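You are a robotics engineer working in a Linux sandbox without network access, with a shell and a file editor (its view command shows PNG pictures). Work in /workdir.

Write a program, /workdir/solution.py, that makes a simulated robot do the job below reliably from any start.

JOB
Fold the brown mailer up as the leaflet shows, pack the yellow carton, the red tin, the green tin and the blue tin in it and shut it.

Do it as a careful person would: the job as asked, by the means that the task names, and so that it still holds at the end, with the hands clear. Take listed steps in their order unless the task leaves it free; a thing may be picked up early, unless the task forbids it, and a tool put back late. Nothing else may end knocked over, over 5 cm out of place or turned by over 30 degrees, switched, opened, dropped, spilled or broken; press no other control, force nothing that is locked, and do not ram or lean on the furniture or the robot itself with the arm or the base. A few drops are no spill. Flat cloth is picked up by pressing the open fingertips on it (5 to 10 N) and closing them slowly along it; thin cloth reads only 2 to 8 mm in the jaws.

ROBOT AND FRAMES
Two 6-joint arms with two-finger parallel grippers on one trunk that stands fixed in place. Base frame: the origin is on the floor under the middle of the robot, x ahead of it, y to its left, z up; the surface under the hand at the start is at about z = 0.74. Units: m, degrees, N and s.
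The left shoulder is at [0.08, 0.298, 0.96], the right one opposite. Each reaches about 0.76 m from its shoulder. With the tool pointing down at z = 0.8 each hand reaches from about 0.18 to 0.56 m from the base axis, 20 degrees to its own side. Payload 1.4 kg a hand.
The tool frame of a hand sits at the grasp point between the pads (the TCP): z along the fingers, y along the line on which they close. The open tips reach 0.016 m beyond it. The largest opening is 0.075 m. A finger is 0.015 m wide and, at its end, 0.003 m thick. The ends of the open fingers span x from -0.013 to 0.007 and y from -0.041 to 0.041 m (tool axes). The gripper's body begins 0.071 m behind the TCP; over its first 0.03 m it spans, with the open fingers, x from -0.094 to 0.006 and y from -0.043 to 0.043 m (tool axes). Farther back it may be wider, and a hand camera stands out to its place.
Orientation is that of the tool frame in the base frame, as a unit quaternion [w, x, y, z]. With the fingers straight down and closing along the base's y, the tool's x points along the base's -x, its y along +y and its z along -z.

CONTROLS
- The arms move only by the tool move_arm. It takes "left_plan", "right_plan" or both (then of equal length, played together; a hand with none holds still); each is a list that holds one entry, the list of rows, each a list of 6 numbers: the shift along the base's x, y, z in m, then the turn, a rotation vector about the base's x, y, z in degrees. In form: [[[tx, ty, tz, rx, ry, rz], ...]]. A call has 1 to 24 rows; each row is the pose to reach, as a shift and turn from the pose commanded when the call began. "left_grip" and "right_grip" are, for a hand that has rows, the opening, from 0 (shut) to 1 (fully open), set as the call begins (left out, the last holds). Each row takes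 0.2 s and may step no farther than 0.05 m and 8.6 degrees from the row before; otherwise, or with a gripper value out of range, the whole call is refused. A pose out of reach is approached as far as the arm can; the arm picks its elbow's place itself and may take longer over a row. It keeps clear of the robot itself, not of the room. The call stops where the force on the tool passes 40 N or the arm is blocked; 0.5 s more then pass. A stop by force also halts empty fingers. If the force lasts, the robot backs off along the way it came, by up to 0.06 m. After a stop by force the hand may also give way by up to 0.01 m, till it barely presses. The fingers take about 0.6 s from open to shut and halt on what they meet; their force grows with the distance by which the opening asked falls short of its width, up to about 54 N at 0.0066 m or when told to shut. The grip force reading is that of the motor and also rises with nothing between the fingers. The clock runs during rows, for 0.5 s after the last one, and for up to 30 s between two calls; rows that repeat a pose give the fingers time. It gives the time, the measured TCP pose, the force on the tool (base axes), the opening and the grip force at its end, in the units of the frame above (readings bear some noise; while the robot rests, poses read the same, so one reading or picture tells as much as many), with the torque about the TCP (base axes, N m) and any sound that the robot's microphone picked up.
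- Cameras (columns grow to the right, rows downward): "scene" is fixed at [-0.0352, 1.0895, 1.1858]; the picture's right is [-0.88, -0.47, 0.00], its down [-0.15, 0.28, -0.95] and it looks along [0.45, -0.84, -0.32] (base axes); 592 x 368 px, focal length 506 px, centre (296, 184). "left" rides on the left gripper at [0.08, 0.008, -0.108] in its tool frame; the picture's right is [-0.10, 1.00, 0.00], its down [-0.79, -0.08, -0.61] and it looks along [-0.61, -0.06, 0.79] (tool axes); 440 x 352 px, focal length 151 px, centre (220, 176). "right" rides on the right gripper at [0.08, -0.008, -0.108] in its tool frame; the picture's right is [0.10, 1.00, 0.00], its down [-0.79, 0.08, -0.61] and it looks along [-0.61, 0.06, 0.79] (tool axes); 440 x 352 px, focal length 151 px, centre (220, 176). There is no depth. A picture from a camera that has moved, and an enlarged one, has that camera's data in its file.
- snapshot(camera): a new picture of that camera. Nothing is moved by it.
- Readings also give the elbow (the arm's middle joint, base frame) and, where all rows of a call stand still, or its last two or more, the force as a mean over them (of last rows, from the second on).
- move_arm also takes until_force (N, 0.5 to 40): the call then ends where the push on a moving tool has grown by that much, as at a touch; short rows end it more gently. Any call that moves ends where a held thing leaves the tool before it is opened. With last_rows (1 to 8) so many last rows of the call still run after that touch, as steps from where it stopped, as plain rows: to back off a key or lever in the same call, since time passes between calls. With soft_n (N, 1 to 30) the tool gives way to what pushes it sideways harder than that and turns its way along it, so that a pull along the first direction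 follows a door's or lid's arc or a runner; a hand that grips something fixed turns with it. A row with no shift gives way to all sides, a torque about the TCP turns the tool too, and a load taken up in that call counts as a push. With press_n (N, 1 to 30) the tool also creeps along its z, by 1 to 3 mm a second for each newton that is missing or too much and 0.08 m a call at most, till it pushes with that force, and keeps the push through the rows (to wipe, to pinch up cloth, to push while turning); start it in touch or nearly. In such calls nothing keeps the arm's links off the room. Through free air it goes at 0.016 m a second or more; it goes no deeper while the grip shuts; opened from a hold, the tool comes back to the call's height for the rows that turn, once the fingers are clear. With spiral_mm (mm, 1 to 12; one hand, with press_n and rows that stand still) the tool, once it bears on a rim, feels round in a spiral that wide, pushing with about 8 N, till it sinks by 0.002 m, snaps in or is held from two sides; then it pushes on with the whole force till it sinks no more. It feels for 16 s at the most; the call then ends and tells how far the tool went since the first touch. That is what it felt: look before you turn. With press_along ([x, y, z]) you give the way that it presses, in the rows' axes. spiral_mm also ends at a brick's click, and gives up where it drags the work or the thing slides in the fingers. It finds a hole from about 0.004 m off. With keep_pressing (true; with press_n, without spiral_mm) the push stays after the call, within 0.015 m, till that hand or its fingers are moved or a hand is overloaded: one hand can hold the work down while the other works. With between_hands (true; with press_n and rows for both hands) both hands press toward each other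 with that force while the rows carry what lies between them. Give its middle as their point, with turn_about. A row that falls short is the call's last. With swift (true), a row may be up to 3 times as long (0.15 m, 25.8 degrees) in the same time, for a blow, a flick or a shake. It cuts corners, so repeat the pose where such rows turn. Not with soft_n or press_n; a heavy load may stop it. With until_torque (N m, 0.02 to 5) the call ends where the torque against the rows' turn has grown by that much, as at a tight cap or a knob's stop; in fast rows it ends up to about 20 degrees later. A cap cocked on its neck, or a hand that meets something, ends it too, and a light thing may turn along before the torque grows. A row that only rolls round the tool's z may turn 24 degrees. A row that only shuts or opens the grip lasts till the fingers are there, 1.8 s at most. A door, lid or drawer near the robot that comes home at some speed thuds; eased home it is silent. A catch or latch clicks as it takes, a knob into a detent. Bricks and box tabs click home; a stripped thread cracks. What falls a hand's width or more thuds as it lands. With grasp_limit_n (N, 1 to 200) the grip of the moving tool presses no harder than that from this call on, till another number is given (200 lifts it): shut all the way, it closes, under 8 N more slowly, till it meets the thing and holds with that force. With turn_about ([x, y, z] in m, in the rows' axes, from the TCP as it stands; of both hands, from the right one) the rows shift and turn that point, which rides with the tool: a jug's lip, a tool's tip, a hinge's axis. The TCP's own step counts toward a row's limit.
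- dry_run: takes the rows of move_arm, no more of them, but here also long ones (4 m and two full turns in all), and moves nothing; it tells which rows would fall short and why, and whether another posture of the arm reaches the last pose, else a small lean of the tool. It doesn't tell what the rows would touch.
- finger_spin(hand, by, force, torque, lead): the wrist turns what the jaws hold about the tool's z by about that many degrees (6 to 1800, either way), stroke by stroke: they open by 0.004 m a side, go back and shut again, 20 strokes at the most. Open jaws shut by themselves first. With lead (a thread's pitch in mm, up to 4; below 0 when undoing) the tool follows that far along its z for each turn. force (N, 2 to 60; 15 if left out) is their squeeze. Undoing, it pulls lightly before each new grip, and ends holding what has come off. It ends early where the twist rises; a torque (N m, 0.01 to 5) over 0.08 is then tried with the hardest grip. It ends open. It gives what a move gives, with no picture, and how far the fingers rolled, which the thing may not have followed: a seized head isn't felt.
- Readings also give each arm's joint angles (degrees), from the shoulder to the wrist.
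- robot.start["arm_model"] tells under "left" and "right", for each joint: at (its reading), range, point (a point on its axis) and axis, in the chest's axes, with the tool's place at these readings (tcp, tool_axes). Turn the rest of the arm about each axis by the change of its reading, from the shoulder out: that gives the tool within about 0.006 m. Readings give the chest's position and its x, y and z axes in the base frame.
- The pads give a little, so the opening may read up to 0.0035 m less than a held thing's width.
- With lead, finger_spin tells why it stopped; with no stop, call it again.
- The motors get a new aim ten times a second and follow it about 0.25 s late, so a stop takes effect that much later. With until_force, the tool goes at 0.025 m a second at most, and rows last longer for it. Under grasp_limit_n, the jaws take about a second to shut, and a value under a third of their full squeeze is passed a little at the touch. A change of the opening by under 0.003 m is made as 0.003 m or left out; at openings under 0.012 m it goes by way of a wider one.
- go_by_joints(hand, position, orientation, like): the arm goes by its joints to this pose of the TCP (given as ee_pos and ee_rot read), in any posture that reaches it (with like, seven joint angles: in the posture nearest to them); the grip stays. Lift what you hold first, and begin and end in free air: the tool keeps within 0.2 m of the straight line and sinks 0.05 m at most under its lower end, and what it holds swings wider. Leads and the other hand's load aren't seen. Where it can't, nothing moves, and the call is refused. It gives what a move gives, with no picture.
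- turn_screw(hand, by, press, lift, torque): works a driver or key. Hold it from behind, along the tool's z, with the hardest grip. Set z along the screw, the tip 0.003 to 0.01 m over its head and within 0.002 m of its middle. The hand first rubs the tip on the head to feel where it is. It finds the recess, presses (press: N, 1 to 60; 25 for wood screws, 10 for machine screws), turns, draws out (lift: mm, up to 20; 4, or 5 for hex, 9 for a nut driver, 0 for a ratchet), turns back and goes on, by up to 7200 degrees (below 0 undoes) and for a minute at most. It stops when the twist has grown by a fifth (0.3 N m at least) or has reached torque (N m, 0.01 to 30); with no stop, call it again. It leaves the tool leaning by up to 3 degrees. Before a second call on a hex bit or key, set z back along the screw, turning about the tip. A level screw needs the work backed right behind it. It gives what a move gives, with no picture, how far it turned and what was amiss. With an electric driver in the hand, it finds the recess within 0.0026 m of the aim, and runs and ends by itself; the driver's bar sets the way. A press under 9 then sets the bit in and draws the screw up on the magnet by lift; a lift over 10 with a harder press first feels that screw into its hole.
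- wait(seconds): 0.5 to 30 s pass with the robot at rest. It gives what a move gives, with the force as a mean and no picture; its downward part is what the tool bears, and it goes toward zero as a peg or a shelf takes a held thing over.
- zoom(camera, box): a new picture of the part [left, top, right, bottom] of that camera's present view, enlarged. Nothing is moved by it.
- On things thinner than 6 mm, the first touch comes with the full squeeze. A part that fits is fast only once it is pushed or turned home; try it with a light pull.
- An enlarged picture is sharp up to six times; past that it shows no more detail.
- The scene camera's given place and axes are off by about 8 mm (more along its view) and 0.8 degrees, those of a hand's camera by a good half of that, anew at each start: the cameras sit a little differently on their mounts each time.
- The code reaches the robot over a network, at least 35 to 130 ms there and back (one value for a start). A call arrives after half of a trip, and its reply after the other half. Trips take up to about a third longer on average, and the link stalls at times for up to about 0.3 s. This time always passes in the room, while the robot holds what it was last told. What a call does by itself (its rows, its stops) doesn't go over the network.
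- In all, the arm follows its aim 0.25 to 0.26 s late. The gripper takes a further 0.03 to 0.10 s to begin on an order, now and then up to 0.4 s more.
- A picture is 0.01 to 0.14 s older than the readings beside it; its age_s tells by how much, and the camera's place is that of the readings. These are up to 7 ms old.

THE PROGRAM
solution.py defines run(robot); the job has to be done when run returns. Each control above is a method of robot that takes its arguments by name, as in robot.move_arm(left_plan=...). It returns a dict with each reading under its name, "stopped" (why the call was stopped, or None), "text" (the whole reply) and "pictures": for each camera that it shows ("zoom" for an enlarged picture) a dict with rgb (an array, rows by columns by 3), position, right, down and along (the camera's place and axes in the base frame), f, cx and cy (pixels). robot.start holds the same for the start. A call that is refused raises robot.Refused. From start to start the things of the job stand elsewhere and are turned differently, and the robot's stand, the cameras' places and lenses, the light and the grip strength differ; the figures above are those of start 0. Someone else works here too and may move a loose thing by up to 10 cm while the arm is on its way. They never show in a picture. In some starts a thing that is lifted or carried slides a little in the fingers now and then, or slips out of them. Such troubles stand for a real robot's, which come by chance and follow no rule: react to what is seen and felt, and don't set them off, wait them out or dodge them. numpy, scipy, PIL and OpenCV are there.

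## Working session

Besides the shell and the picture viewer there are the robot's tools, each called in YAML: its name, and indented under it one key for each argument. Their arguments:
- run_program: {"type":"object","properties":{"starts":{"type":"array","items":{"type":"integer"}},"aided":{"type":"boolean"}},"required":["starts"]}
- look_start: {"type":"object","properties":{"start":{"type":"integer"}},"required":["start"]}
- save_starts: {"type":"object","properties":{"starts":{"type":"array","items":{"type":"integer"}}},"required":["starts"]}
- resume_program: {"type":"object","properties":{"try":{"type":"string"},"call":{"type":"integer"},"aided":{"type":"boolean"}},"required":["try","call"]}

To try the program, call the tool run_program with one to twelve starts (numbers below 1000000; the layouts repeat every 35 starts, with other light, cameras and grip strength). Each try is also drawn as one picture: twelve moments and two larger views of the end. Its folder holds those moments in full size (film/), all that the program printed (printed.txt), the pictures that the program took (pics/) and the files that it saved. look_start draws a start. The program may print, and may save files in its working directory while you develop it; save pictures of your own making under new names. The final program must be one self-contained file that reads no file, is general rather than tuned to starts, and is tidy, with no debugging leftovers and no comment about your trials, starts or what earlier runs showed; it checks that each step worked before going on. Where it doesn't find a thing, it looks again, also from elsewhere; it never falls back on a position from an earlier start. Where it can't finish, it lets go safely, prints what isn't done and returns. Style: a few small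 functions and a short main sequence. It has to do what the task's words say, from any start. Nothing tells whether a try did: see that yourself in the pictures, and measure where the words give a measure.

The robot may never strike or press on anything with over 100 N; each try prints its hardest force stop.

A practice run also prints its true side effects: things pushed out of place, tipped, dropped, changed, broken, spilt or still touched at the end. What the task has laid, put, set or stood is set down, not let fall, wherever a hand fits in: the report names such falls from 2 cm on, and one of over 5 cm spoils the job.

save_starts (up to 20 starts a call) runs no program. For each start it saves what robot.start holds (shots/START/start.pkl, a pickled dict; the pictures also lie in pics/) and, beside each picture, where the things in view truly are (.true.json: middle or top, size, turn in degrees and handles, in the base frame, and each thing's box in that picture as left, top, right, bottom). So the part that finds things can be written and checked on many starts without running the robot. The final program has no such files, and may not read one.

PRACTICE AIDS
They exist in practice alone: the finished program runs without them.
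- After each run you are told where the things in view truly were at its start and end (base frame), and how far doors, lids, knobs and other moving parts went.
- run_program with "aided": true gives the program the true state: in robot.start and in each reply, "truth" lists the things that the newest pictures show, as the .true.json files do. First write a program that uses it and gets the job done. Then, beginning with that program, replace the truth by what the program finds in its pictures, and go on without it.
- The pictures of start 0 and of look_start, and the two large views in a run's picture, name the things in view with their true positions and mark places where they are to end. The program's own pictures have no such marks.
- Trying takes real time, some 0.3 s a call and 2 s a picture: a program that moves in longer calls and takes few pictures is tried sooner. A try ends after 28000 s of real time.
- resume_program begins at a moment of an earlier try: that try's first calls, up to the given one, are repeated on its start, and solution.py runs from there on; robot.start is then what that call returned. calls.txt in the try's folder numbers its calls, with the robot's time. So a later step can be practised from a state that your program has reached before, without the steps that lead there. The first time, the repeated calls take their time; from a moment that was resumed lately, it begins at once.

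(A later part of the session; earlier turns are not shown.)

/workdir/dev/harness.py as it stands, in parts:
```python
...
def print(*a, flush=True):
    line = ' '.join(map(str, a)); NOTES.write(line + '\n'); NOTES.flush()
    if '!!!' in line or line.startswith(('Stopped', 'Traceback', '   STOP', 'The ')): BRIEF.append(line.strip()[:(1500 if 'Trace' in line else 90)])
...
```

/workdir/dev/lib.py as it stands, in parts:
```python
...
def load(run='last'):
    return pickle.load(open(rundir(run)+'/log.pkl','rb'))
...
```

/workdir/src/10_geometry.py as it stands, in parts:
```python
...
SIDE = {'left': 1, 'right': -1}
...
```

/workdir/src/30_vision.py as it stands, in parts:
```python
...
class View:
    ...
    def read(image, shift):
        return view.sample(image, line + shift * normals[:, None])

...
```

```bash
cd /workdir; cut -c1-190 runs/074_start7/notes.txt | grep -v "approach<" | grep -v rehearsal | awk '/== 711/{p=1} p' 
```

```text
== 711 bring [ 375. -190.    8.]  (real 1084, waited 842)
   [744] inspect<bring [ 376.7 -171.4    8. ] err [2.7 4.6 1. ] n755 s0.003 
   [779] inspect<bring [ 376.8 -183.9    8.1] err [3.8 4.1 1.1] n788 s0.003 
== 779 bring [375.  50.   8.]  (real 1233, waited 914)
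== 779 move red tin [340.1 360.   -0.5] -> [300. 400.   0.]  (real 1233, waited 914)
   plan left 12 12 [ 0.  0. -1.] [ 0.  0. -1.]
   [783] located red tin [339.1 418.6   7.6] err [-6.9  4.6] z 0.750 tilt 0
   plan left 12 12 [ 0.  0. -1.] [ 0.  0. -1.]
   [786] located red tin [337.1 419.1  -3.2] err [-8.9  5.1] z 0.750 tilt 0
   [803] located red tin [298.5 399.6  -4.8] err [-10.5   3.6] z 0.750 tilt 0
   [808] inspect<bring [ 376.8 -184.5    8.1] err [3.8 3.5 1.1] n829 s0.003 
   [839] inspect<bring [375.3 -51.6   6.7] err [0.3 3.4 0.7] n792 s0.004 
   [873] inspect<bring [378.3  42.3   6.6] err [-0.7  3.3  1.6] n706 s0.004 
== 873 bring [390. -30.  16.]  (real 1400, waited 1013)
   [907] inspect<bring [386.8 -17.1  15.2] err [-0.2  3.9  1.2] n811 s0.003 
   [939] inspect<bring [389.9 -27.   15.8] err [-0.1  4.   0.8] n814 s0.003 
== 939 turn in the left back ear left -2/8  (real 1479, waited 1085)
   [971] inspect<do [389.9 -27.6  15.7] err [0.9 3.4 0.7] n813 s0.004 back=77 LBE=83(86)
== 971 turn in the left front ear left 5/6  (real 1523, waited 1126)
   !!! withdraw left Failed('the card does not give way')
   [1000] inspect<do [389.9 -27.2  15.7] err [-0.1  3.8  0.7] n842 s0.005 front=89 LFE=24(25)
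   !!! NOT DONE turn in the left front ear 1000
== 1000 turn in the left front ear left 7/5  (real 1556, waited 1155)
   [1034] inspect<do [390.1 -27.7  15.7] err [0.1 3.3 0.7] n809 s0.004 front=82 LFE=84(83)
== 1034 bring [390. -70.   1.]  (real 1615, waited 1198)
   [1067] inspect<bring [391.6 -63.4   3.8] err [1.6 3.6 0.8] n891 s0.003 
   item seen elsewhere green tin [420.1 438.5  -1.1] [419.6 413.2   0.5]
   [1099] inspect<bring [392.2 -66.6   3.2] err [1.2 3.4 1.2] n874 s0.002 
== 1099 turn in the right back ear right 6/7  (real 1691, waited 1268)
   [1135] inspect<do [392.4 -66.6   3.2] err [1.4 4.4 1.2] n800 s0.004 back=78 RBE=83(88)
== 1135 turn in the right front ear right 6/6  (real 1737, waited 1311)
   [1170] inspect<do [392.8 -66.5   3.1] err [1.8 4.5 1.1] n732 s0.003 front=73 LBE=82(86) RFE=85(85)
== 1170 bring [390. -70.   1.]  (real 1787, waited 1353)
== 1170 bring [ 390. -110.    1.]  (real 1798, waited 1353)
   [1202] inspect<bring [ 389.7 -106.4    1. ] err [1.7 3.6 1. ] n735 s0.003 
== 1202 bring [390. -30.   1.]  (real 1843, waited 1389)
   item seen elsewhere green tin [419.6 413.2   0.5] [418.4 438.5  -1.5]
   [1234] inspect<bring [389.5 -44.5   0.3] err [0.5 4.5 1.3] n717 s0.004 
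   [1267] inspect<bring [391.1 -35.7   0.8] err [0.1 3.3 0.8] n758 s0.004 
== 1267 set the back wall upright right -2/7  (real 1910, waited 1451)
   [1298] inspect<do [391.2 -35.5   0.8] err [0.2 3.5 0.8] n759 s0.004 back=90
== 1298 set the front wall upright right 12/3  (real 1951, waited 1488)
   [1330] inspect<do [391.3 -35.4   0.8] err [0.3 4.6 0.8] n824 s0.004 front=86 RFE=80(85) RBE=83(87)
== 1330 raise the left side left 7/5  (real 1991, waited 1526)
   [1366] inspect<do [391.6 -34.1   0.6] err [0.6 4.9 0.6] n690 s0.005 LO=48(48) LT=48(49) LI=22(22) RFE=78(85)
== 1366 roll over the left side left 0/5  (real 2036, waited 1569)
   SOUND 1400 heard: click, click press_down<roll_side<do
   [1410] inspect<do [391.6 -35.6   0.5] err [0.6 3.4 0.5] n941 s0.004 LFE=81(90) LO=92 LT=100(93) LI=87 RFE=76(85)
== 1410 raise the right side right 4/5  (real 2087, waited 1617)
   [1428] take<do [393.  -34.5   0.3] err [1.  4.5 1.3] n423 s0.003 lid=-5(-1) LI=90(86) RFE=75(85)
   [1453] inspect<do [392.8 -33.9   0. ] err [0.8 5.1 1. ] n764 s0.004 RFE=75(87) RO=48(48) RT=38(43) RI=28(25)
== 1453 roll over the right side right -3/4  (real 2145, waited 1674)
   [1467] take<do [393.4 -32.5   0.3] err [0.4 6.5 1.3] n399 s0.003 RFE=75(87)
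   SOUND 1486 heard: click, click press_down<roll_side<do
   [1497] inspect<do [394.1 -33.4   0.2] err [1.1 4.6 1.2] n886 s0.003 RBE=86(90) RO=90(90) RT=76(94) RI=90(86)
== 1497 move yellow carton [ 379.4 -599.7   44.9] -> [396.3 -89.4   0.2]  (real 2205, waited 1732)
   plan right 12 8 [ 0.4  0.4 -0.8] [ 0.5 -0.2 -0.8]
   [1502] located yellow carton [ 380.6 -597.1   45.8] err [14.6  4.9] z 0.751 tilt 0
   SOUND 1511 heard: thud travel<move_item<pack
   STOP 1511 stopped in row 24 (right hand): the held thing left the tool; the commanded pose is now the measured one travel<move_item<pack
   [1520] located yellow carton [ 532.9 -226.9    4.1] err [5.9 8.1] z 0.751 tilt 0
   plan right 12 8 [ 0.5  0.  -0.8] [ 0.5 -0.2 -0.8]
   [1523] located yellow carton [ 535.  -228.9    5.7] err [8.  6.1] z 0.751 tilt 0
   [1540] located yellow carton [393.4 -86.9   0.9] err [2.4 4.1] z 0.754 tilt 0
== 1540 move red tin [298.5 399.6  -4.8] -> [371.9  18.5   0.2]  (real 2254, waited 1778)
   plan left 12 8 [ 0.1  0.2 -1. ] [ 0.2  0.2 -0.9]
   [1544] located red tin [300.  401.4   5.6] err [-9.   5.4] z 0.750 tilt 0
   [1561] located red tin [371.2  17.1  -0.4] err [-1.8  3.1] z 0.753 tilt 0
== 1561 move green tin [418.4 438.5  -1.5] -> [423.   -2.3   0.2]  (real 2280, waited 1804)
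   plan left 12 7 [ 0.7 -0.  -0.7] [ 0.7  0.  -0.7]
   [1565] located green tin [421.2 440.1   3.8] err [-6.8  7.1] z 0.750 tilt 0
   [1583] located green tin [418.3  -3.   -5. ] err [-1.7  5. ] z 0.753 tilt 0
== 1583 move blue tin [ 300.1 -525.3    1.6] -> [381.1 -38.5   0.2]  (real 2303, waited 1826)
   plan right 12 1 [ 0.4  0.  -0.9] [ 0.3  0.3 -0.9]
   [1587] located blue tin [ 300.  -521.    -6.9] err [11.  2.] z 0.750 tilt 0
   [1606] located blue tin [382.5 -39.5   1.5] err [2.5 4.5] z 0.753 tilt 0
   [1611] inspect<pack [393.9 -33.   -1.4] err [0.9 3.  0.6] n833 s0.019 RT=90(94)
== 1611 bring [393.9 -33.   -1.4]  (real 2334, waited 1854)
== 1611 fold the left wing left 8/5  (real 2334, waited 1854)
   [1629] take<do [393.2 -33.2  -1.4] err [0.2 2.8 0.6] n503 s0.014 RT=90(94) RI=90(86)
   [1657] inspect<do [393.8 -37.5  -1.7] err [1.8 0.5 1.3] n903 s0.020 LW=97(101) RI=90(86)
== 1657 fold the right wing right 12/5  (real 2405, waited 1922)
   [1672] take<do [394.7 -36.1  -1.4] err [0.7 2.9 1.6] n470 s0.014 LW=97(101) RI=90(86)
   [1698] inspect<do [394.7 -35.5  -1.5] err [0.7 2.5 1.5] n921 s0.020 LW=98(101) RW=90(92) RI=90(86)
== 1698 fold the tuck right 10/-1  (real 2476, waited 1991)
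   [1714] take<do [395.1 -32.5  -1.4] err [1.1 5.5 1.6] n340 s0.010 LW=98(101) RI=90(86)
   [1735] inspect<do [396.8 -36.   -0.9] err [1.8 2.  1.1] n1049 s0.022 lid=0(-2) tuck=62(60) LW=97(101)
== 1735 bring [360. -30. -40.]  (real 2551, waited 2065)
   poor fit 0.069 [395.8 -31.3  -1.1] front=90 back=90 lid=2 tuck=62 LFE=90 LBE=90 LW=97 LO=90 LT=90 LI=90 RFE=90 RBE=90 RW=88 RO=90 RT=90 RI=90
Traceback (most recent call last):
  File "solution.py", line 2093, in _
    mark(cell, f'bring {xyyaw(goal)}'); return old(cell, goal)
                                               ~~~^^^^^^^^^^^^
  File "solution.py", line 1897, in bring
    play(cell, strokes)
    ~~~~^^^^^^^^^^^^^^^
  File "solution.py", line 1228, in drag
    approach(cell, stroke, Z)
    ~~~~~~~~^^^^^^^^^^^^^^^^^
  File "solution.py", line 1130, in approach
    if not cell.other(arm).push.any() and not cell.look():
                                              ~~~~~~~~~^^
  File "solution.py", line 2050, in _new
    def _new(*a, **k): return f(old, *a, **k)
                              ~^^^^^^^^^^^^^^
  File "solution.py", line 2080, in _
    print(f'   [{self.robot.n}] {callers(2)} {xyyaw(M.place)} err {None if tp is None else xyyaw(M.place) - tp[:3]} n{M.agree} s{SHARE[0]:.3f} {ang}')
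                                                                                                                      ^^^^^^^
AttributeError: 'Mailer' object has no attribute 'agree'

== end 1744 real 2564 waited 2075 cpu 486
```

```bash
cd /workdir; grep -H -i "click" runs/0[3-7]*/printed.txt runs/07*/notes.txt | cut -c1-170 | tail -30; ls runs/074_start7; awk '$1>=1378 && $1<=1404' runs/074_start7/trace.txt | cut -c1-170;  awk '$1>=1474 && $1<=1490' runs/074_start7/trace.txt | cut -c1-170; awk '$1>=1503 && $1<=1514' runs/074_start7/trace.txt | cut -c1-170
```

```text
runs/064_start14/printed.txt:   SOUND 658 heard: click, click
runs/066_start14/printed.txt:   SOUND 746 heard: click, click
runs/074_start7/notes.txt:   SOUND 1400 heard: click, click press_down<roll_side<do
runs/074_start7/notes.txt:   SOUND 1486 heard: click, click press_down<roll_side<do
calls.txt
film
film.png
log.pkl
notes.txt
pics
printed.txt
solution.py
state_1000.pkl
state_1034.pkl
state_1099.pkl
state_1135.pkl
state_1170.pkl
state_1202.pkl
state_1267.pkl
state_1298.pkl
state_1330.pkl
state_1366.pkl
state_1410.pkl
state_1453.pkl
state_1497.pkl
state_1540.pkl
state_1561.pkl
state_1583.pkl
state_1611.pkl
state_1657.pkl
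state_1698.pkl
state_1735.pkl
state_181.pkl
state_208.pkl
state_234.pkl
state_254.pkl
state_281.pkl
state_316.pkl
state_349.pkl
state_387.pkl
state_419.pkl
state_48.pkl
state_55.pkl
state_550.pkl
state_576.pkl
state_603.pkl
state_633.pkl
state_653.pkl
state_711.pkl
state_779.pkl
state_873.pkl
state_939.pkl
state_971.pkl
trace.txt
1378 r n2 tip[ -3.1 -32.1   6.2] miss[-3.  -2.1 -1.2] F[0.6 0.1 8.4] gap 45.0 lead[-0.1 -0.5  0.2  0.3  0.2 -0.2] press_down<take<do
1379 r n2 tip[ -3.4 -33.3   4.9] miss[-3.2 -3.2 -1.2] F[-1.9 -1.9 17.1] gap 45.0 lead[-0.1 -0.5  0.2  0.3  0.2 -0.2] press_down<take<do
1380 r n2 tip[ -4.4 -34.3   3.7] miss[-4.2 -4.3 -2.4] F[-3.8 -2.2 23.8] gap 45.0 lead[-0.1 -0.5  0.2  0.3  0.2 -0.2] press_down<take<do
1381 l n15 tip[-25.5 183.2 100.9] miss[-0.6  0.6  0.2] F[-4.3 -0.1 -0.2] gap 75.1 lead[0. 0. 0. 0. 0. 0.] travel<approach<roll_side
1382 l n4 tip[-25.5 168.2  83.6] miss[-1.  -0.4  0.2] F[-0.9  0.4  2.6] gap 75.1 lead[0. 0. 0. 0. 0. 0.] approach<roll_side<do
1383 l n2 tip[-24.2 167.9  83.3] miss[ 0.2 -0.7 -0.1] F[-2.4  0.2  0.4] gap 75.1 lead[-0.1  0.2 -0.3  0.2  0.2  0.3] settle<approach<roll_side
1384 l n8 tip[-24.  109.2  65.6] miss[ 0.3 -0.8  0.5] F[-5.6  2.3  2.3] gap 69.3 lead[-0.1  0.2 -0.3  0.2  0.2  0.3] shove<roll_side<do
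1385 l n3 tip[-24.2  91.9  63.5] miss[ 0.   1.6 -0.6] F[3.8 2.1 0.6] gap 57.6 lead[ 0.  -0.1  0.1 -0.1  0.8  0.4] shove<roll_side<do
1386 l n2 tip[-24.9  79.5  58.3] miss[-0.8  0.5 -0.6] F[-1.7  2.9 -0.1] gap 57.4 lead[-0.   0.2 -0.1 -0.2 -0.   0.3] shove<roll_side<do
1387 l n2 tip[-24.9  78.5  48.1] miss[-0.6 -0.7  2. ] F[-4.2  3.9  2.8] gap 57.4 lead[-0.   0.2 -0.4  0.3 -0.1  0.1] shove<roll_side<do
1388 l n2 tip[-24.8  81.4  37.2] miss[-0.5 -0.2  0.6] F[-5.5  4.5  3.9] gap 48.8 lead[ 0.   0.3 -0.3  0.   0.3  0.1] shove<roll_side<do
1389 l n2 tip[-25.2  83.5  27.8] miss[-0.7  0.   0.8] F[-0.5  2.8  4.4] gap 43.2 lead[-0.1  0.3  0.1 -0.6  0.   0.1] shove<roll_side<do
1390 l n2 tip[-25.2  86.8  19.6] miss[-0.5  0.2  1.1] F[-5.8  4.3  4.6] gap 34.9 lead[-0.   0.3 -0.2 -0.   0.2  0. ] shove<roll_side<do
1391 l n2 tip[-25.1  90.7  12.9] miss[-0.2  0.5  0.9] F[-0.5  1.6  3.9] gap 26.8 lead[-0.   0.3 -0.2 -0.2  0.1  0.1] shove<roll_side<do
1392 l n5 tip[-25.2  92.2  12.4] miss[-0.2 -2.7  2.2] F[1.1 0.2 6.4] gap 24.7 lead[ 0.   0.3 -0.3  0.1  0.1  0.1] roll_side<do<work
1393 l n6 tip[-25.   99.8  11.2] miss[0.1 0.  2.7] F[-1.7  2.3  7.1] gap 8.6 lead[ 0.   0.3 -0.3  0.1  0.1  0.1] roll_side<do<work
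1394 l n4 tip[-25.1  99.8  11.2] miss[-0.1 -0.1  0. ] F[-1.7  2.4 -1.1] gap 29.7 lead[0. 0. 0. 0. 0. 0.] let_go<roll_side<do
1395 l n7 tip[-25.   99.7  89. ] miss[ 0.  -0.2 -2.2] F[ 0.3 -0.7 -2.4] gap 29.7 lead[0. 0. 0. 0. 0. 0.] let_go<roll_side<do
1396 l n5 tip[-24.2  98.1  85.4] miss[0.8 0.1 1.4] F[-0.5  0.   0.9] gap 0.0 lead[0. 0. 0. 0. 0. 0.] roll_side<do<work
1397 l n2 tip[-26.   98.5  82.7] miss[-0.9  0.4 -1.2] F[1.4 0.  1.6] gap 0.0 lead[ 0.1  0.   0.3 -0.3  0.   0. ] settle<roll_side<do
1398 l n2 tip[-24.6  97.5  84. ] miss[ 0.4 -0.5  0. ] F[-3.1  2.3 -0.5] gap 0.0 lead[ 0.1 -0.   0.1 -0.2  0.   0.1] settle<roll_side<do
1399 l n6 tip[-25.3  97.7  68.9] miss[-0.3 -0.3  1. ] F[-0.5  0.9  3.4] gap 0.0 lead[ 0.1 -0.   0.1 -0.2  0.   0.1] press_down<roll_side<do
1400 l n2 tip[-26.   97.6  67.9] miss[-1.  -0.4 -1.1] F[ 3.6 -1.7  6.2] gap 0.0 lead[ 0.1 -0.   0.1 -0.2  0.   0.1] press_down<roll_side<do
1401 l n2 tip[-26.   97.9  66.7] miss[-1.  -0.2 -1.2] F[-1.2  1.4 13.3] gap 0.0 lead[ 0.1 -0.   0.1 -0.2  0.   0.1] press_down<roll_side<do
1402 l n2 tip[-26.5  98.3  64.8] miss[-1.6  0.3 -3.2] F[ 3.3 -1.7 19.1] gap 0.0 lead[ 0.1 -0.   0.1 -0.2  0.   0.1] press_down<roll_side<do
1403 l n4 tip[-27.1  97.7 102.7] miss[-0.5 -0.6 -2. ] F[ 0.   1.1 -3.1] gap 0.0 lead[0. 0. 0. 0. 0. 0.] let_go<roll_side<do
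1404 r n7 tip[-15.4 -76.7  65.1] miss[ 0.4  1.4 -3.7] F[ 3.2  1.8 -2.1] gap 45.2 lead[0. 0. 0. 0. 0. 0.] let_go<leave<do
1474 r n2 tip[-23.3 -80.2  57.2] miss[-0.7 -1.3 -1.9] F[ 4.3  0.  -0.6] gap 60.1 lead[ 0.   0.1 -0.4  0.3  0.2  0.1] shove<roll_side<do
1475 r n2 tip[-23.2 -81.2  45.3] miss[-0.6 -1.8 -0.9] F[ 2.7 -1.2  0.7] gap 54.5 lead[ 0.1 -0.1 -0.4  0.4  0.2  0.1] shove<roll_side<do
1476 r n2 tip[-23.5 -83.   36.6] miss[-0.4 -1.5 -0.3] F[ 0.5 -3.3  4.8] gap 49.0 lead[ 0.1  0.1 -0.4  0.3 -0.2  0.1] shove<roll_side<do
1477 r n2 tip[-23.6 -84.7  26. ] miss[-0.1 -1.1 -1.1] F[-2.2 -3.6  4.8] gap 43.7 lead[ 0.1  0.1 -0.4  0.2 -0.1  0.3] shove<roll_side<do
1478 r n2 tip[-23.5 -88.2  19.5] miss[ 0.4 -1.5  0.9] F[-0.3 -2.   5.1] gap 35.6 lead[ 0.1  0.  -0.4  0.3 -0.3  0.5] shove<roll_side<do
1479 r n2 tip[-23.4 -91.2  12.1] miss[ 1.3 -0.8  0.1] F[ 1.5 -2.5  9.1] gap 29.2 lead[ 0.1  0.2 -0.4  0.3 -0.4  0.5] shove<roll_side<do
1480 r n5 tip[-23.6 -92.   11.8] miss[1.3 2.8 1.5] F[ 0.3 -1.4 13.1] gap 29.0 lead[ 0.1  0.2 -0.4  0.5 -0.6  0.4] roll_side<do<work
1481 r n6 tip[ -23.2 -101.7    9.5] miss[ 1.6 -1.8  0.9] F[-3.8 -2.9  8.8] gap 8.6 lead[ 0.1  0.2 -0.4  0.5 -0.6  0.4] roll_side<do<work
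1482 r n4 tip[ -25.3 -102.     7. ] miss[-2.  -0.4 -2.5] F[ 3.6  2.3 -2.1] gap 29.5 lead[0. 0. 0. 0. 0. 0.] let_go<roll_side<do
1483 r n7 tip[ -22.6 -102.    86. ] miss[ 0.6 -0.4 -3.5] F[-0.2  0.6 -2.6] gap 29.5 lead[0. 0. 0. 0. 0. 0.] let_go<roll_side<do
1484 r n5 tip[-24.5 -98.8  84.4] miss[ 0.4 -0.8 -1.6] F[-3.4 -1.9  0.9] gap 0.0 lead[0. 0. 0. 0. 0. 0.] roll_side<do<work
1485 r n2 tip[-25. -98.  85.] miss[-0.  -0.  -0.9] F[-3.8 -2.5  0. ] gap 0.0 lead[ 0.   0.1 -0.6  0.9 -0.2  0.2] settle<roll_side<do
1486 r n6 tip[-27.3 -97.1  69.2] miss[-2.2  0.8 -0.6] F[0.9 0.5 4.9] gap 0.0 lead[ 0.   0.1 -0.6  0.9 -0.2  0.2] press_down<roll_side<do
1487 r n2 tip[-27.4 -97.7  68.9] miss[-2.3  0.3 -2. ] F[1.8 0.  6.2] gap 0.0 lead[ 0.   0.1 -0.6  0.9 -0.2  0.2] press_down<roll_side<do
1488 r n2 tip[-27.9 -98.1  67.2] miss[-2.8 -0.2 -1.6] F[-0.7  0.1 14.3] gap 0.0 lead[ 0.   0.1 -0.6  0.9 -0.2  0.2] press_down<roll_side<do
1489 r n2 tip[-29.  -97.9  65.3] miss[-3.8  0.1 -3.5] F[-1.7 -0.8 22.2] gap 0.0 lead[ 0.   0.1 -0.6  0.9 -0.2  0.2] press_down<roll_side<do
1490 r n4 tip[-29.5 -96.8 102.3] miss[-0.6  1.1 -3. ] F[ 0.2  0.3 -3.4] gap 0.0 lead[0. 0. 0. 0. 0. 0.] let_go<roll_side<do
1503 r n1 tip[ -13.4 -559.2   46.9] miss[-0.8  1.1 -2.3] F[ 0.2 -1.7  0.3] gap 61.7 lead[0. 0. 0. 0. 0. 0.] take_item<move_item<pack
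1504 r n3 tip[ -13.8 -559.5   34.7] miss[-1.2  0.9 -0.5] F[-0.1 -0.3  1. ] gap 61.7 lead[0. 0. 0. 0. 0. 0.] lower<take_item<move_item
1505 r n2 tip[ -12.4 -559.6   34.3] miss[ 0.2  0.9 -0.9] F[-3.5  3.8  1.5] gap 61.7 lead[ 0.2 -0.  -0.1 -0.2  0.3  0. ] settle<lower<take_item
1506 r n2 tip[ -12.7 -560.9   34.2] miss[-0.1 -0.4 -0.9] F[-2.3  1.8  0.4] gap 61.7 lead[ 0.2 -0.2 -0.1 -0.3  0.5  0.2] settle<lower<take_item
1507 r n5 tip[ -11.9 -560.9   15.9] miss[ 0.7 -0.3  0.8] F[-0.8  0.5  2.1] gap 61.7 lead[ 0.2 -0.2 -0.1 -0.3  0.5  0.2] lower<take_item<move_item
1508 r n3 tip[ -12.8 -560.8    9.7] miss[-0.2 -0.3  0.5] F[0.5 1.  3.3] gap 61.7 lead[ 0.1 -0.1 -0.1 -0.2  0.5  0.5] lower<take_item<move_item
1509 r n6 tip[ -12.6 -561.1    8. ] miss[-0.  -0.6 -1. ] F[-0.8  0.1  1.9] gap 39.2 lead[ 0.1 -0.1 -0.1 -0.2  0.5  0.5] take_item<move_item<pack
1510 r n5 tip[ -13.  -560.2   65. ] miss[-0.4  0.3 -4.1] F[-0.1 -0.6 -3.1] gap 39.2 lead[ 0.1 -0.1 -0.1 -0.2  0.5  0.5] take_item<move_item<pack
1511 r n47 tip[ 135.1 -158.4  279.2] miss[0. 0. 0.] F[1.7 1.7 1.4] gap 13.5 lead[0. 0. 0. 0. 0. 0.] travel<move_item<pack
1512 r n22 tip[  7.3 -54.5  92.4] miss[ 1.  -1.2  0.9] F[ 2.5  2.8 -0.2] gap 0.0 lead[0. 0. 0. 0. 0. 0.] travel<move_item<pack
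1513 r n4 tip[  7.3 -53.2  92.9] miss[0.9 0.  1.3] F[-2.1 -2.8 -0.4] gap 47.0 lead[0. 0. 0. 0. 0. 0.] release<move_item<pack
1514 r n7 tip[  7.3 -53.  165. ] miss[ 0.9  0.3 -1.5] F[-0.2 -1.  -3.2] gap 47.0 lead[0. 0. 0. 0. 0. 0.] release<move_item<pack
```

```bash
cd /workdir; cat runs/074_start7/printed.txt | tail -5 | cut -c1-300; awk '$1>=1100 && $2=="l"' runs/074_start8/trace.txt | grep -E "roll_side" | grep -v -E "approach|settle|let_go" | cut -c1-120 | awk 'NR<=18 || /roll_side<do<work/ || /press_down/' | head -64
```

```text
  File "solution.py", line 2080, in _
    print(f'   [{self.robot.n}] {callers(2)} {xyyaw(M.place)} err {None if tp is None else xyyaw(M.place) - tp[:3]} n{M.agree} s{SHARE[0]:.3f} {ang}')
                                                                                                                      ^^^^^^^
AttributeError: 'Mailer' object has no attribute 'agree'
end 1744 real 2564 cpu 486
1115 l n6 tip[-12.  110.8  65.1] miss[-1.1  0.7  0.1] F[-2.9  1.7  0.9] gap 69.4 lead[ 0.2  0.3 -0.1 -0.8  0.2  0.4] sho
1116 l n3 tip[-11.8  93.   63.8] miss[-0.5  2.8 -0.3] F[-4.3  4.3  1.2] gap 60.5 lead[ 0.2  0.3 -0.4 -0.3  0.3  0.2] sho
1117 l n2 tip[-11.1  81.   59.7] miss[-0.1  2.1  0.8] F[-5.2  4.   1. ] gap 60.5 lead[ 0.2  0.3 -0.3 -0.7 -0.   0.6] sho
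1118 l n2 tip[-11.1  81.6  47. ] miss[-0.1  2.3  0.9] F[-3.6  4.7  1.2] gap 54.7 lead[ 0.3  0.3 -0.2 -0.6  0.   0.5] sho
1119 l n2 tip[-11.4  82.4  38.3] miss[-0.1  1.   1.5] F[-2.5  3.8  0.3] gap 49.3 lead[ 0.2  0.3 -0.2 -0.4 -0.1  0.3] sho
1120 l n2 tip[-11.4  83.8  27.9] miss[0.  0.3 0.8] F[-3.5  3.1  1.8] gap 43.7 lead[ 0.3  0.3 -0.2 -0.4  0.2  0.3] shove<
1121 l n2 tip[-11.5  87.   22. ] miss[0.4 0.4 3.4] F[-4.3  4.9  3.7] gap 35.5 lead[ 0.2  0.3 -0.3  0.   0.1  0.2] shove<
1123 l n2 tip[-11.2  90.4  18.3] miss[0. 0. 0.] F[-3.2  2.2 -0.5] gap 28.2 lead[0. 0. 0. 0. 0. 0.] shove<roll_side<do
1124 l n1 tip[-11.4  90.7  14.8] miss[0.9 0.3 2.8] F[-3.9  5.1  4.2] gap 28.1 lead[0. 0. 0. 0. 0. 0.] shove<roll_side<do
1125 l n5 tip[-11.9  97.6  11. ] miss[0.6 2.3 0.8] F[ 3.9 -2.3  6.3] gap 12.8 lead[ 0.1  0.2  0.3 -0.5 -0.   0.3] roll_s
1126 l n6 tip[-11.5 100.   10.1] miss[0.9 0.1 1.6] F[-3.7  3.3  7.7] gap 8.5 lead[ 0.1  0.2  0.3 -0.5 -0.   0.3] roll_si
1129 l n5 tip[-12.3  98.2  86.8] miss[0.2 0.2 1.9] F[-1.4 -0.1  1.9] gap 0.0 lead[0. 0. 0. 0. 0. 0.] roll_side<do<work
1131 l n6 tip[-13.1  95.1  71.4] miss[-0.8 -2.6  2.5] F[ 0.6 -1.8  9.3] gap 0.0 lead[ 0.   0.1  0.2 -0.3  0.   0.2] pres
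1132 l n2 tip[-12.3  93.4  70.3] miss[ 0.1 -4.3  0.4] F[-3.6  3.4  9.7] gap 0.0 lead[ 0.   0.1  0.2 -0.3  0.   0.2] pres
1133 l n2 tip[-12.7  91.5  68.7] miss[-0.4 -6.1 -1.6] F[-2.4  0.  13.8] gap 0.0 lead[ 0.   0.1  0.2 -0.3  0.   0.2] pres
1134 l n2 tip[-13.2  87.1  65.8] miss[ -1.1 -10.2  -4.5] F[-1.6 -1.1 19.7] gap 0.0 lead[ 0.   0.1  0.2 -0.3  0.   0.2] p
1162 l n5 tip[-11.  110.6  66.2] miss[-0.1  0.5  1.1] F[-3.9  2.5  0.8] gap 68.9 lead[ 0.  -0.1 -0.  -0.1  0.2 -0.1] sho
1163 l n3 tip[-11.9  92.3  62.8] miss[-0.7  2.  -1.3] F[-6.1  4.   1.8] gap 60.0 lead[ 0.1  0.2 -0.4  0.3  0.4  0.1] sho
1177 l n5 tip[-13.8  98.3  70.8] miss[-1.2  0.4  1.9] F[ 2.  -1.3  8.4] gap 0.0 lead[0. 0. 0. 0. 0. 0.] press_down<roll_
1178 l n2 tip[-13.5  97.8  70.3] miss[-0.9 -0.1  0.4] F[-3.1  3.3  9.5] gap 0.0 lead[0. 0. 0. 0. 0. 0.] press_down<roll_
1179 l n2 tip[-14.2  97.6  69.4] miss[-1.6 -0.3 -0.9] F[ 1.6 -1.5 16.5] gap 0.0 lead[0. 0. 0. 0. 0. 0.] press_down<roll_
1180 l n2 tip[-14.2  96.7  67.7] miss[-1.7 -1.1 -2.6] F[-0.1 -0.7 21.6] gap 0.0 lead[0. 0. 0. 0. 0. 0.] press_down<roll_
1218 l n5 tip[-25.5  98.9  84.2] miss[-0.4  0.9  0.2] F[0.6 0.3 0.9] gap 0.0 lead[0. 0. 0. 0. 0. 0.] roll_side<do<work
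1261 l n5 tip[-27.1  98.7  70.9] miss[-2.   0.8  2. ] F[ 2.5 -2.3  7.5] gap 0.0 lead[0. 0. 0. 0. 0. 0.] press_down<roll_
1262 l n2 tip[-27.1  98.8  70.4] miss[-2.   0.9  0.5] F[-3.1  2.2  9.1] gap 0.0 lead[0. 0. 0. 0. 0. 0.] press_down<roll_
1263 l n2 tip[-27.3  99.1  69.1] miss[-2.1  1.1 -1.3] F[-1.5  2.5 15.1] gap 0.0 lead[0. 0. 0. 0. 0. 0.] press_down<roll_
1264 l n2 tip[-27.6  99.3  67.1] miss[-2.4  1.4 -3.2] F[-0.2 -0.5 21.9] gap 0.0 lead[0. 0. 0. 0. 0. 0.] press_down<roll_
1346 l n6 tip[-14.5  98.5  70.9] miss[-2.   0.5  2. ] F[ 2.  -1.   6.1] gap 0.0 lead[0. 0. 0. 0. 0. 0.] press_down<roll_
1347 l n2 tip[-14.8  97.9  69.8] miss[-2.2 -0.  -0.1] F[-4.4  3.5  9. ] gap 0.0 lead[0. 0. 0. 0. 0. 0.] press_down<roll_
1348 l n2 tip[-14.4  98.2  68.7] miss[-1.8  0.3 -1.1] F[-2.   0.6 14.7] gap 0.0 lead[0. 0. 0. 0. 0. 0.] press_down<roll_
1349 l n2 tip[-15.1  97.3  67.2] miss[-2.5 -0.5 -2.6] F[-2.   1.  22.3] gap 0.0 lead[0. 0. 0. 0. 0. 0.] press_down<roll_
```

View /workdir/runs/074_start8/film.png

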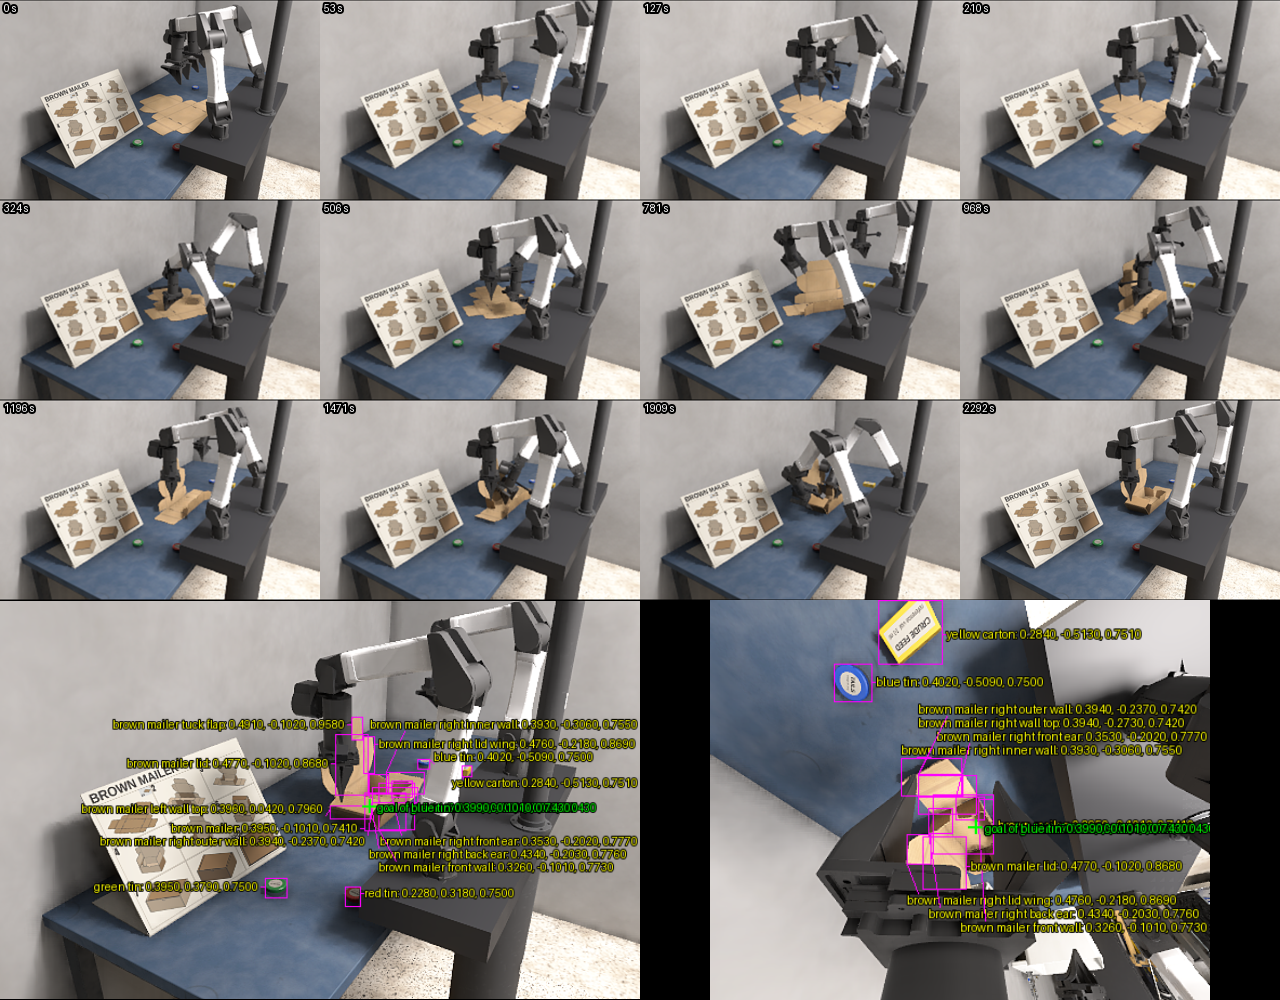

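```bash
cd /workdir; cat > dev/ang.py <<'E'
exec(open('/workdir/dev/lib.py').read())
TRUE_NAMES = {'front wall': 'front', 'back wall': 'back', 'lid': 'lid'}
for _s in SIDE:
    TRUE_NAMES.update({_s + ' front ear': _s + ' front ear', _s + ' back ear': _s + ' back ear', _s + ' lid wing': _s + ' wing',
                       _s + ' outer wall': _s + ' outer', _s + ' wall top': _s + ' top', _s + ' inner wall': _s + ' inner'})
def short(n): return ''.join(w[0] for w in n.split()).upper() if ' ' in n else n
L=load(sys.argv[1]); a,b=map(int,sys.argv[2:4]); t={}; last=None
for e in L+[None]:
    if e and e['name'] in('snapshot','zoom') and a<=e['n']<=b:
        t.update({short(TRUE_NAMES.get(x['name'][13:],'tuck')):x['now'] for x in e['r'].get('truth') or [] if 'now' in x}); last=e['n']
    elif t:
        print(last,' '.join(f'{k}={v:.0f}' for k,v in sorted(t.items()) if len(sys.argv)<5 or k in sys.argv[4:])); t={}
E
python3 dev/ang.py 074_start8 990 1150 front back LFE LBE LO LT LI; python3 dev/ang.py 074_start7 1290 1500 front back LFE LBE LO LT LI RFE RBE RO RT RI; grep -n "roll\|raise" runs/06[3-9]*/printed.txt | cut -c1-200 | head -40
```

```text
992 LBE=81 LFE=83 LI=15 LO=0 LT=-0
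998 LBE=81 LFE=83 LO=0 back=85 front=77
1021 LBE=81 LFE=83
1026 LBE=81 LFE=83 back=84 front=88
1055 LI=21 LT=43
1061 LBE=81 LFE=84 LO=48 back=82 front=86
1099 LI=64 LT=44
1105 LBE=81 LFE=83 back=82 front=85
1142 LBE=81 LI=69 LO=52 LT=42
1148 LBE=81 LFE=83 LI=69 back=81 front=84
1298 LBE=85 LFE=82 LI=17 LO=0 LT=0 RI=17
1304 LBE=85 LFE=82 LO=0 RBE=87 RFE=85 RO=0 back=87 front=77
1330 LBE=85 LFE=82 LI=17 RBE=87 RFE=85 RI=17 RT=0
1335 LBE=85 LFE=82 RBE=87 RFE=85 RI=17 RO=0 RT=0 back=86 front=88
1366 LBE=86 LFE=83 LI=22 LO=48 LT=49 RFE=85 RI=17 RT=0
1372 LBE=86 LFE=83 LO=48 RBE=87 RFE=85 RO=0 RT=0 back=86 front=86
1410 LFE=90 LT=93 RBE=87 RFE=85 RI=17 RO=0 RT=0
1415 LBE=90 LFE=90 LI=86 LO=90 LT=93 back=88 front=88
1428 LBE=90 LFE=90 LI=86 LO=90 LT=93 RFE=85 back=88 front=90
1453 LT=93 RBE=88 RFE=87 RI=25 RO=48 RT=43
1458 LBE=90 LFE=90 LI=86 LO=90 LT=93 back=88 front=90
1467 LBE=90 LFE=90 LI=86 LO=90 LT=93 RFE=87 back=88 front=90
1497 LFE=90 LO=90 LT=93 RBE=90 RI=86 RO=90 RT=94
runs/065_start14/printed.txt:8:[695] raise: [387. -60.  -3. 741.   0.] RI=40 RT=8 LI=89 LO=90 LFE=90 front=88 RO=4 LT=90 back=88 RFE=83
runs/065_start14/printed.txt:10:[697] raise: [387. -60.  -3. 741.   0.] RI=31 RT=6 LI=89 LO=90 RO=31 LFE=90 front=88 LT=90 back=88 RFE=83
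runs/065_start14/printed.txt:12:[699] raise: [387. -60.  -3. 741.   0.] RI=27 RT=5 LI=89 LO=90 RO=60 LFE=90 RFE=86 front=88 LT=90 back=88
runs/065_start14/printed.txt:14:[701] raise: [387. -60.  -3. 741.   0.] RI=27 RT=5 LI=89 LO=90 RFE=89 RO=80 LFE=90 front=88 LT=90 back=88
runs/065_start14/printed.txt:16:[703] raise: [387. -60.  -3. 741.   0.] RI=28 RT=6 LI=89 RFE=90 LO=90 RO=90 LFE=90 front=88 LT=90 back=88
runs/065_start14/printed.txt:18:[705] raise: [387. -60.  -3. 741.   0.] RT=15 RI=44 LI=89 RFE=90 RO=90 LO=90 LFE=90 front=88 LT=90 back=88
runs/065_start14/printed.txt:20:[707] raise: [387. -60.  -3. 741.   0.] RT=36 RI=43 RFE=90 LI=89 RO=90 LO=90 LFE=90 front=88 LT=90 back=88
runs/065_start14/printed.txt:22:[709] raise: [387. -60.  -3. 741.   0.] RT=82 RI=37 RFE=89 RO=85 LI=89 LO=90 LFE=90 front=88 LT=90 back=88
runs/065_start14/printed.txt:24:[711] raise: [387. -60.  -3. 741.   0.] RT=83 RI=37 RFE=89 RO=85 LI=89 LO=90 LFE=90 front=88 LT=90 back=88
runs/065_start14/printed.txt:27:== raised: call 716
runs/065_start14/printed.txt:29:[723] roll: [387. -60.  -3. 741.   0.] RI=23 RT=73 LI=89 RFE=88 LO=90 RO=69 LFE=90 front=88 LT=90 back=88
runs/065_start14/printed.txt:32:[727] roll: [386. -58.  -3. 741.   0.] RT=100 RI=17 LI=89 RFE=90 LO=90 RO=90 front=88 LFE=90 back=88 LT=90
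runs/065_start14/printed.txt:35:[731] roll: [385. -57.  -4. 741.   0.] RI=40 RT=99 RFE=90 LI=90 RO=89 LO=90 back=90 front=88 LFE=90 LT=90
runs/065_start14/printed.txt:37:[733] roll: [385. -57.  -4. 741.   0.] RI=41 RT=98 RFE=90 RO=89 LI=90 LO=90 back=90 front=88 LFE=90 LT=90
runs/065_start14/printed.txt:39:[735] roll: [385. -57.  -4. 741.   0.] RI=42 RT=98 RFE=90 RO=89 LI=90 LO=90 back=90 front=88 LFE=90 LT=90
runs/065_start14/printed.txt:43:[740] roll: [389. -47.  -1. 741.   0.] RI=40 RT=94 RFE=89 RO=88 back=90 front=88 LI=90 RBE=90 LO=90 LFE=90
runs/065_start14/printed.txt:47:[745] roll: [390. -43.   0. 741.   0.] RI=36 RT=94 RFE=89 RO=88 back=89 front=88 RBE=89 LI=90 LO=90 LFE=90
runs/066_start14/printed.txt:10:[697] raise: [384. -61.  -3. 742.   0.] LO=90 LI=90 LFE=90 LT=90 RI=23 RT=2 RO=4 front=88 back=88
runs/066_start14/printed.txt:12:[699] raise: [384. -61.  -3. 742.   0.] LO=90 LI=90 LFE=90 LT=90 RI=34 RT=6 RO=12 front=88 RFE=83 back=88
runs/066_start14/printed.txt:14:[701] raise: [384. -61.  -3. 742.   0.] LO=90 LI=90 LFE=90 RI=47 LT=90 RT=12 RO=25 RFE=83 front=88 RBE=86
runs/066_start14/printed.txt:16:[703] raise: [384. -61.  -3. 742.   0.] LO=90 LI=90 LFE=90 RI=33 LT=90 RT=6 RO=58 RFE=86 RBE=86 RW=-2
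runs/066_start14/printed.txt:18:[705] raise: [384. -61.  -3. 742.   0.] LO=90 LI=90 LFE=90 RI=27 LT=90 RT=4 RFE=88 RO=77 RBE=88 RW=-2
runs/066_start14/printed.txt:20:[707] raise: [384. -61.  -3. 741.   0.] LO=90 LI=90 LFE=90 RT=4 RI=26 LT=90 RFE=90 RO=90 RBE=90 RW=-2
runs/066_start14/printed.txt:22:[709] raise: [384. -61.  -3. 741.   0.] LO=90 LI=90 LFE=90 RT=15 LT=90 RI=39 RFE=90 RO=90 RBE=90 RW=-2
runs/066_start14/printed.txt:24:[711] raise: [384. -61.  -3. 741.   0.] LO=90 LI=90 LFE=90 RT=50 LT=90 RI=37 RFE=90 RO=90 RBE=90 RW=-2
runs/066_start14/printed.txt:26:[713] raise: [384. -61.  -3. 741.   0.] LO=90 LI=90 LFE=90 RT=84 LT=90 RFE=89 RI=38 RO=86 RBE=89 front=88
runs/066_start14/printed.txt:28:[715] raise: [384. -61.  -3. 741.   0.] LO=90 LI=90 LFE=90 RT=85 LT=90 RFE=89 RI=43 RO=87 RBE=89 front=88
runs/066_start14/printed.txt:31:== raised: call 720
runs/066_start14/printed.txt:34:[727] roll: [384. -61.  -3. 741.   0.] LO=90 LI=90 LFE=90 RT=62 RI=27 LT=90 RFE=87 RO=66 RBE=87 RW=-2
runs/066_start14/printed.txt:36:[729] roll: [384. -61.  -3. 741.   0.] LO=90 LI=90 LFE=90 RT=65 RI=29 LT=90 RFE=88 RO=74 RBE=88 RW=-2
runs/066_start14/printed.txt:38:[731] roll: [384. -61.  -3. 741.   0.] LO=90 LI=90 LFE=90 RT=65 RI=29 LT=90 RFE=89 RO=86 RBE=89 front=88
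runs/066_start14/printed.txt:40:[733] roll: [384. -61.  -3. 741.   0.] LO=90 LI=90 LFE=90 RFE=89 RT=76 RI=33 LT=90 RO=88 RBE=89 front=88
runs/066_start14/printed.txt:42:[735] roll: [384. -61.  -3. 741.   0.] LO=90 LI=90 LFE=90 RFE=89 RI=37 RT=86 RO=88 LT=90 RBE=89 front=88
runs/066_start14/printed.txt:44:[737] roll: [385. -61.  -3. 741.   0.] RFE=89 LO=90 LI=90 LFE=90 RI=40 RO=89 LT=90 RT=98 RBE=90 front=88
runs/066_start14/printed.txt:46:[739] roll: [385. -61.  -3. 741.   0.] RFE=90 LO=90 LI=90 LFE=90 RI=52 RO=89 LT=90 RT=98 RBE=90 front=88
runs/066_start14/printed.txt:48:[741] roll: [385. -61.  -3. 741.   0.] RFE=90 LO=90 LI=90 LFE=90 RI=63 RO=89 LT=90 RT=98 RBE=90 front=88
runs/067_start14/printed.txt:12:    raise Failed(f'no way to move the {name}')
```

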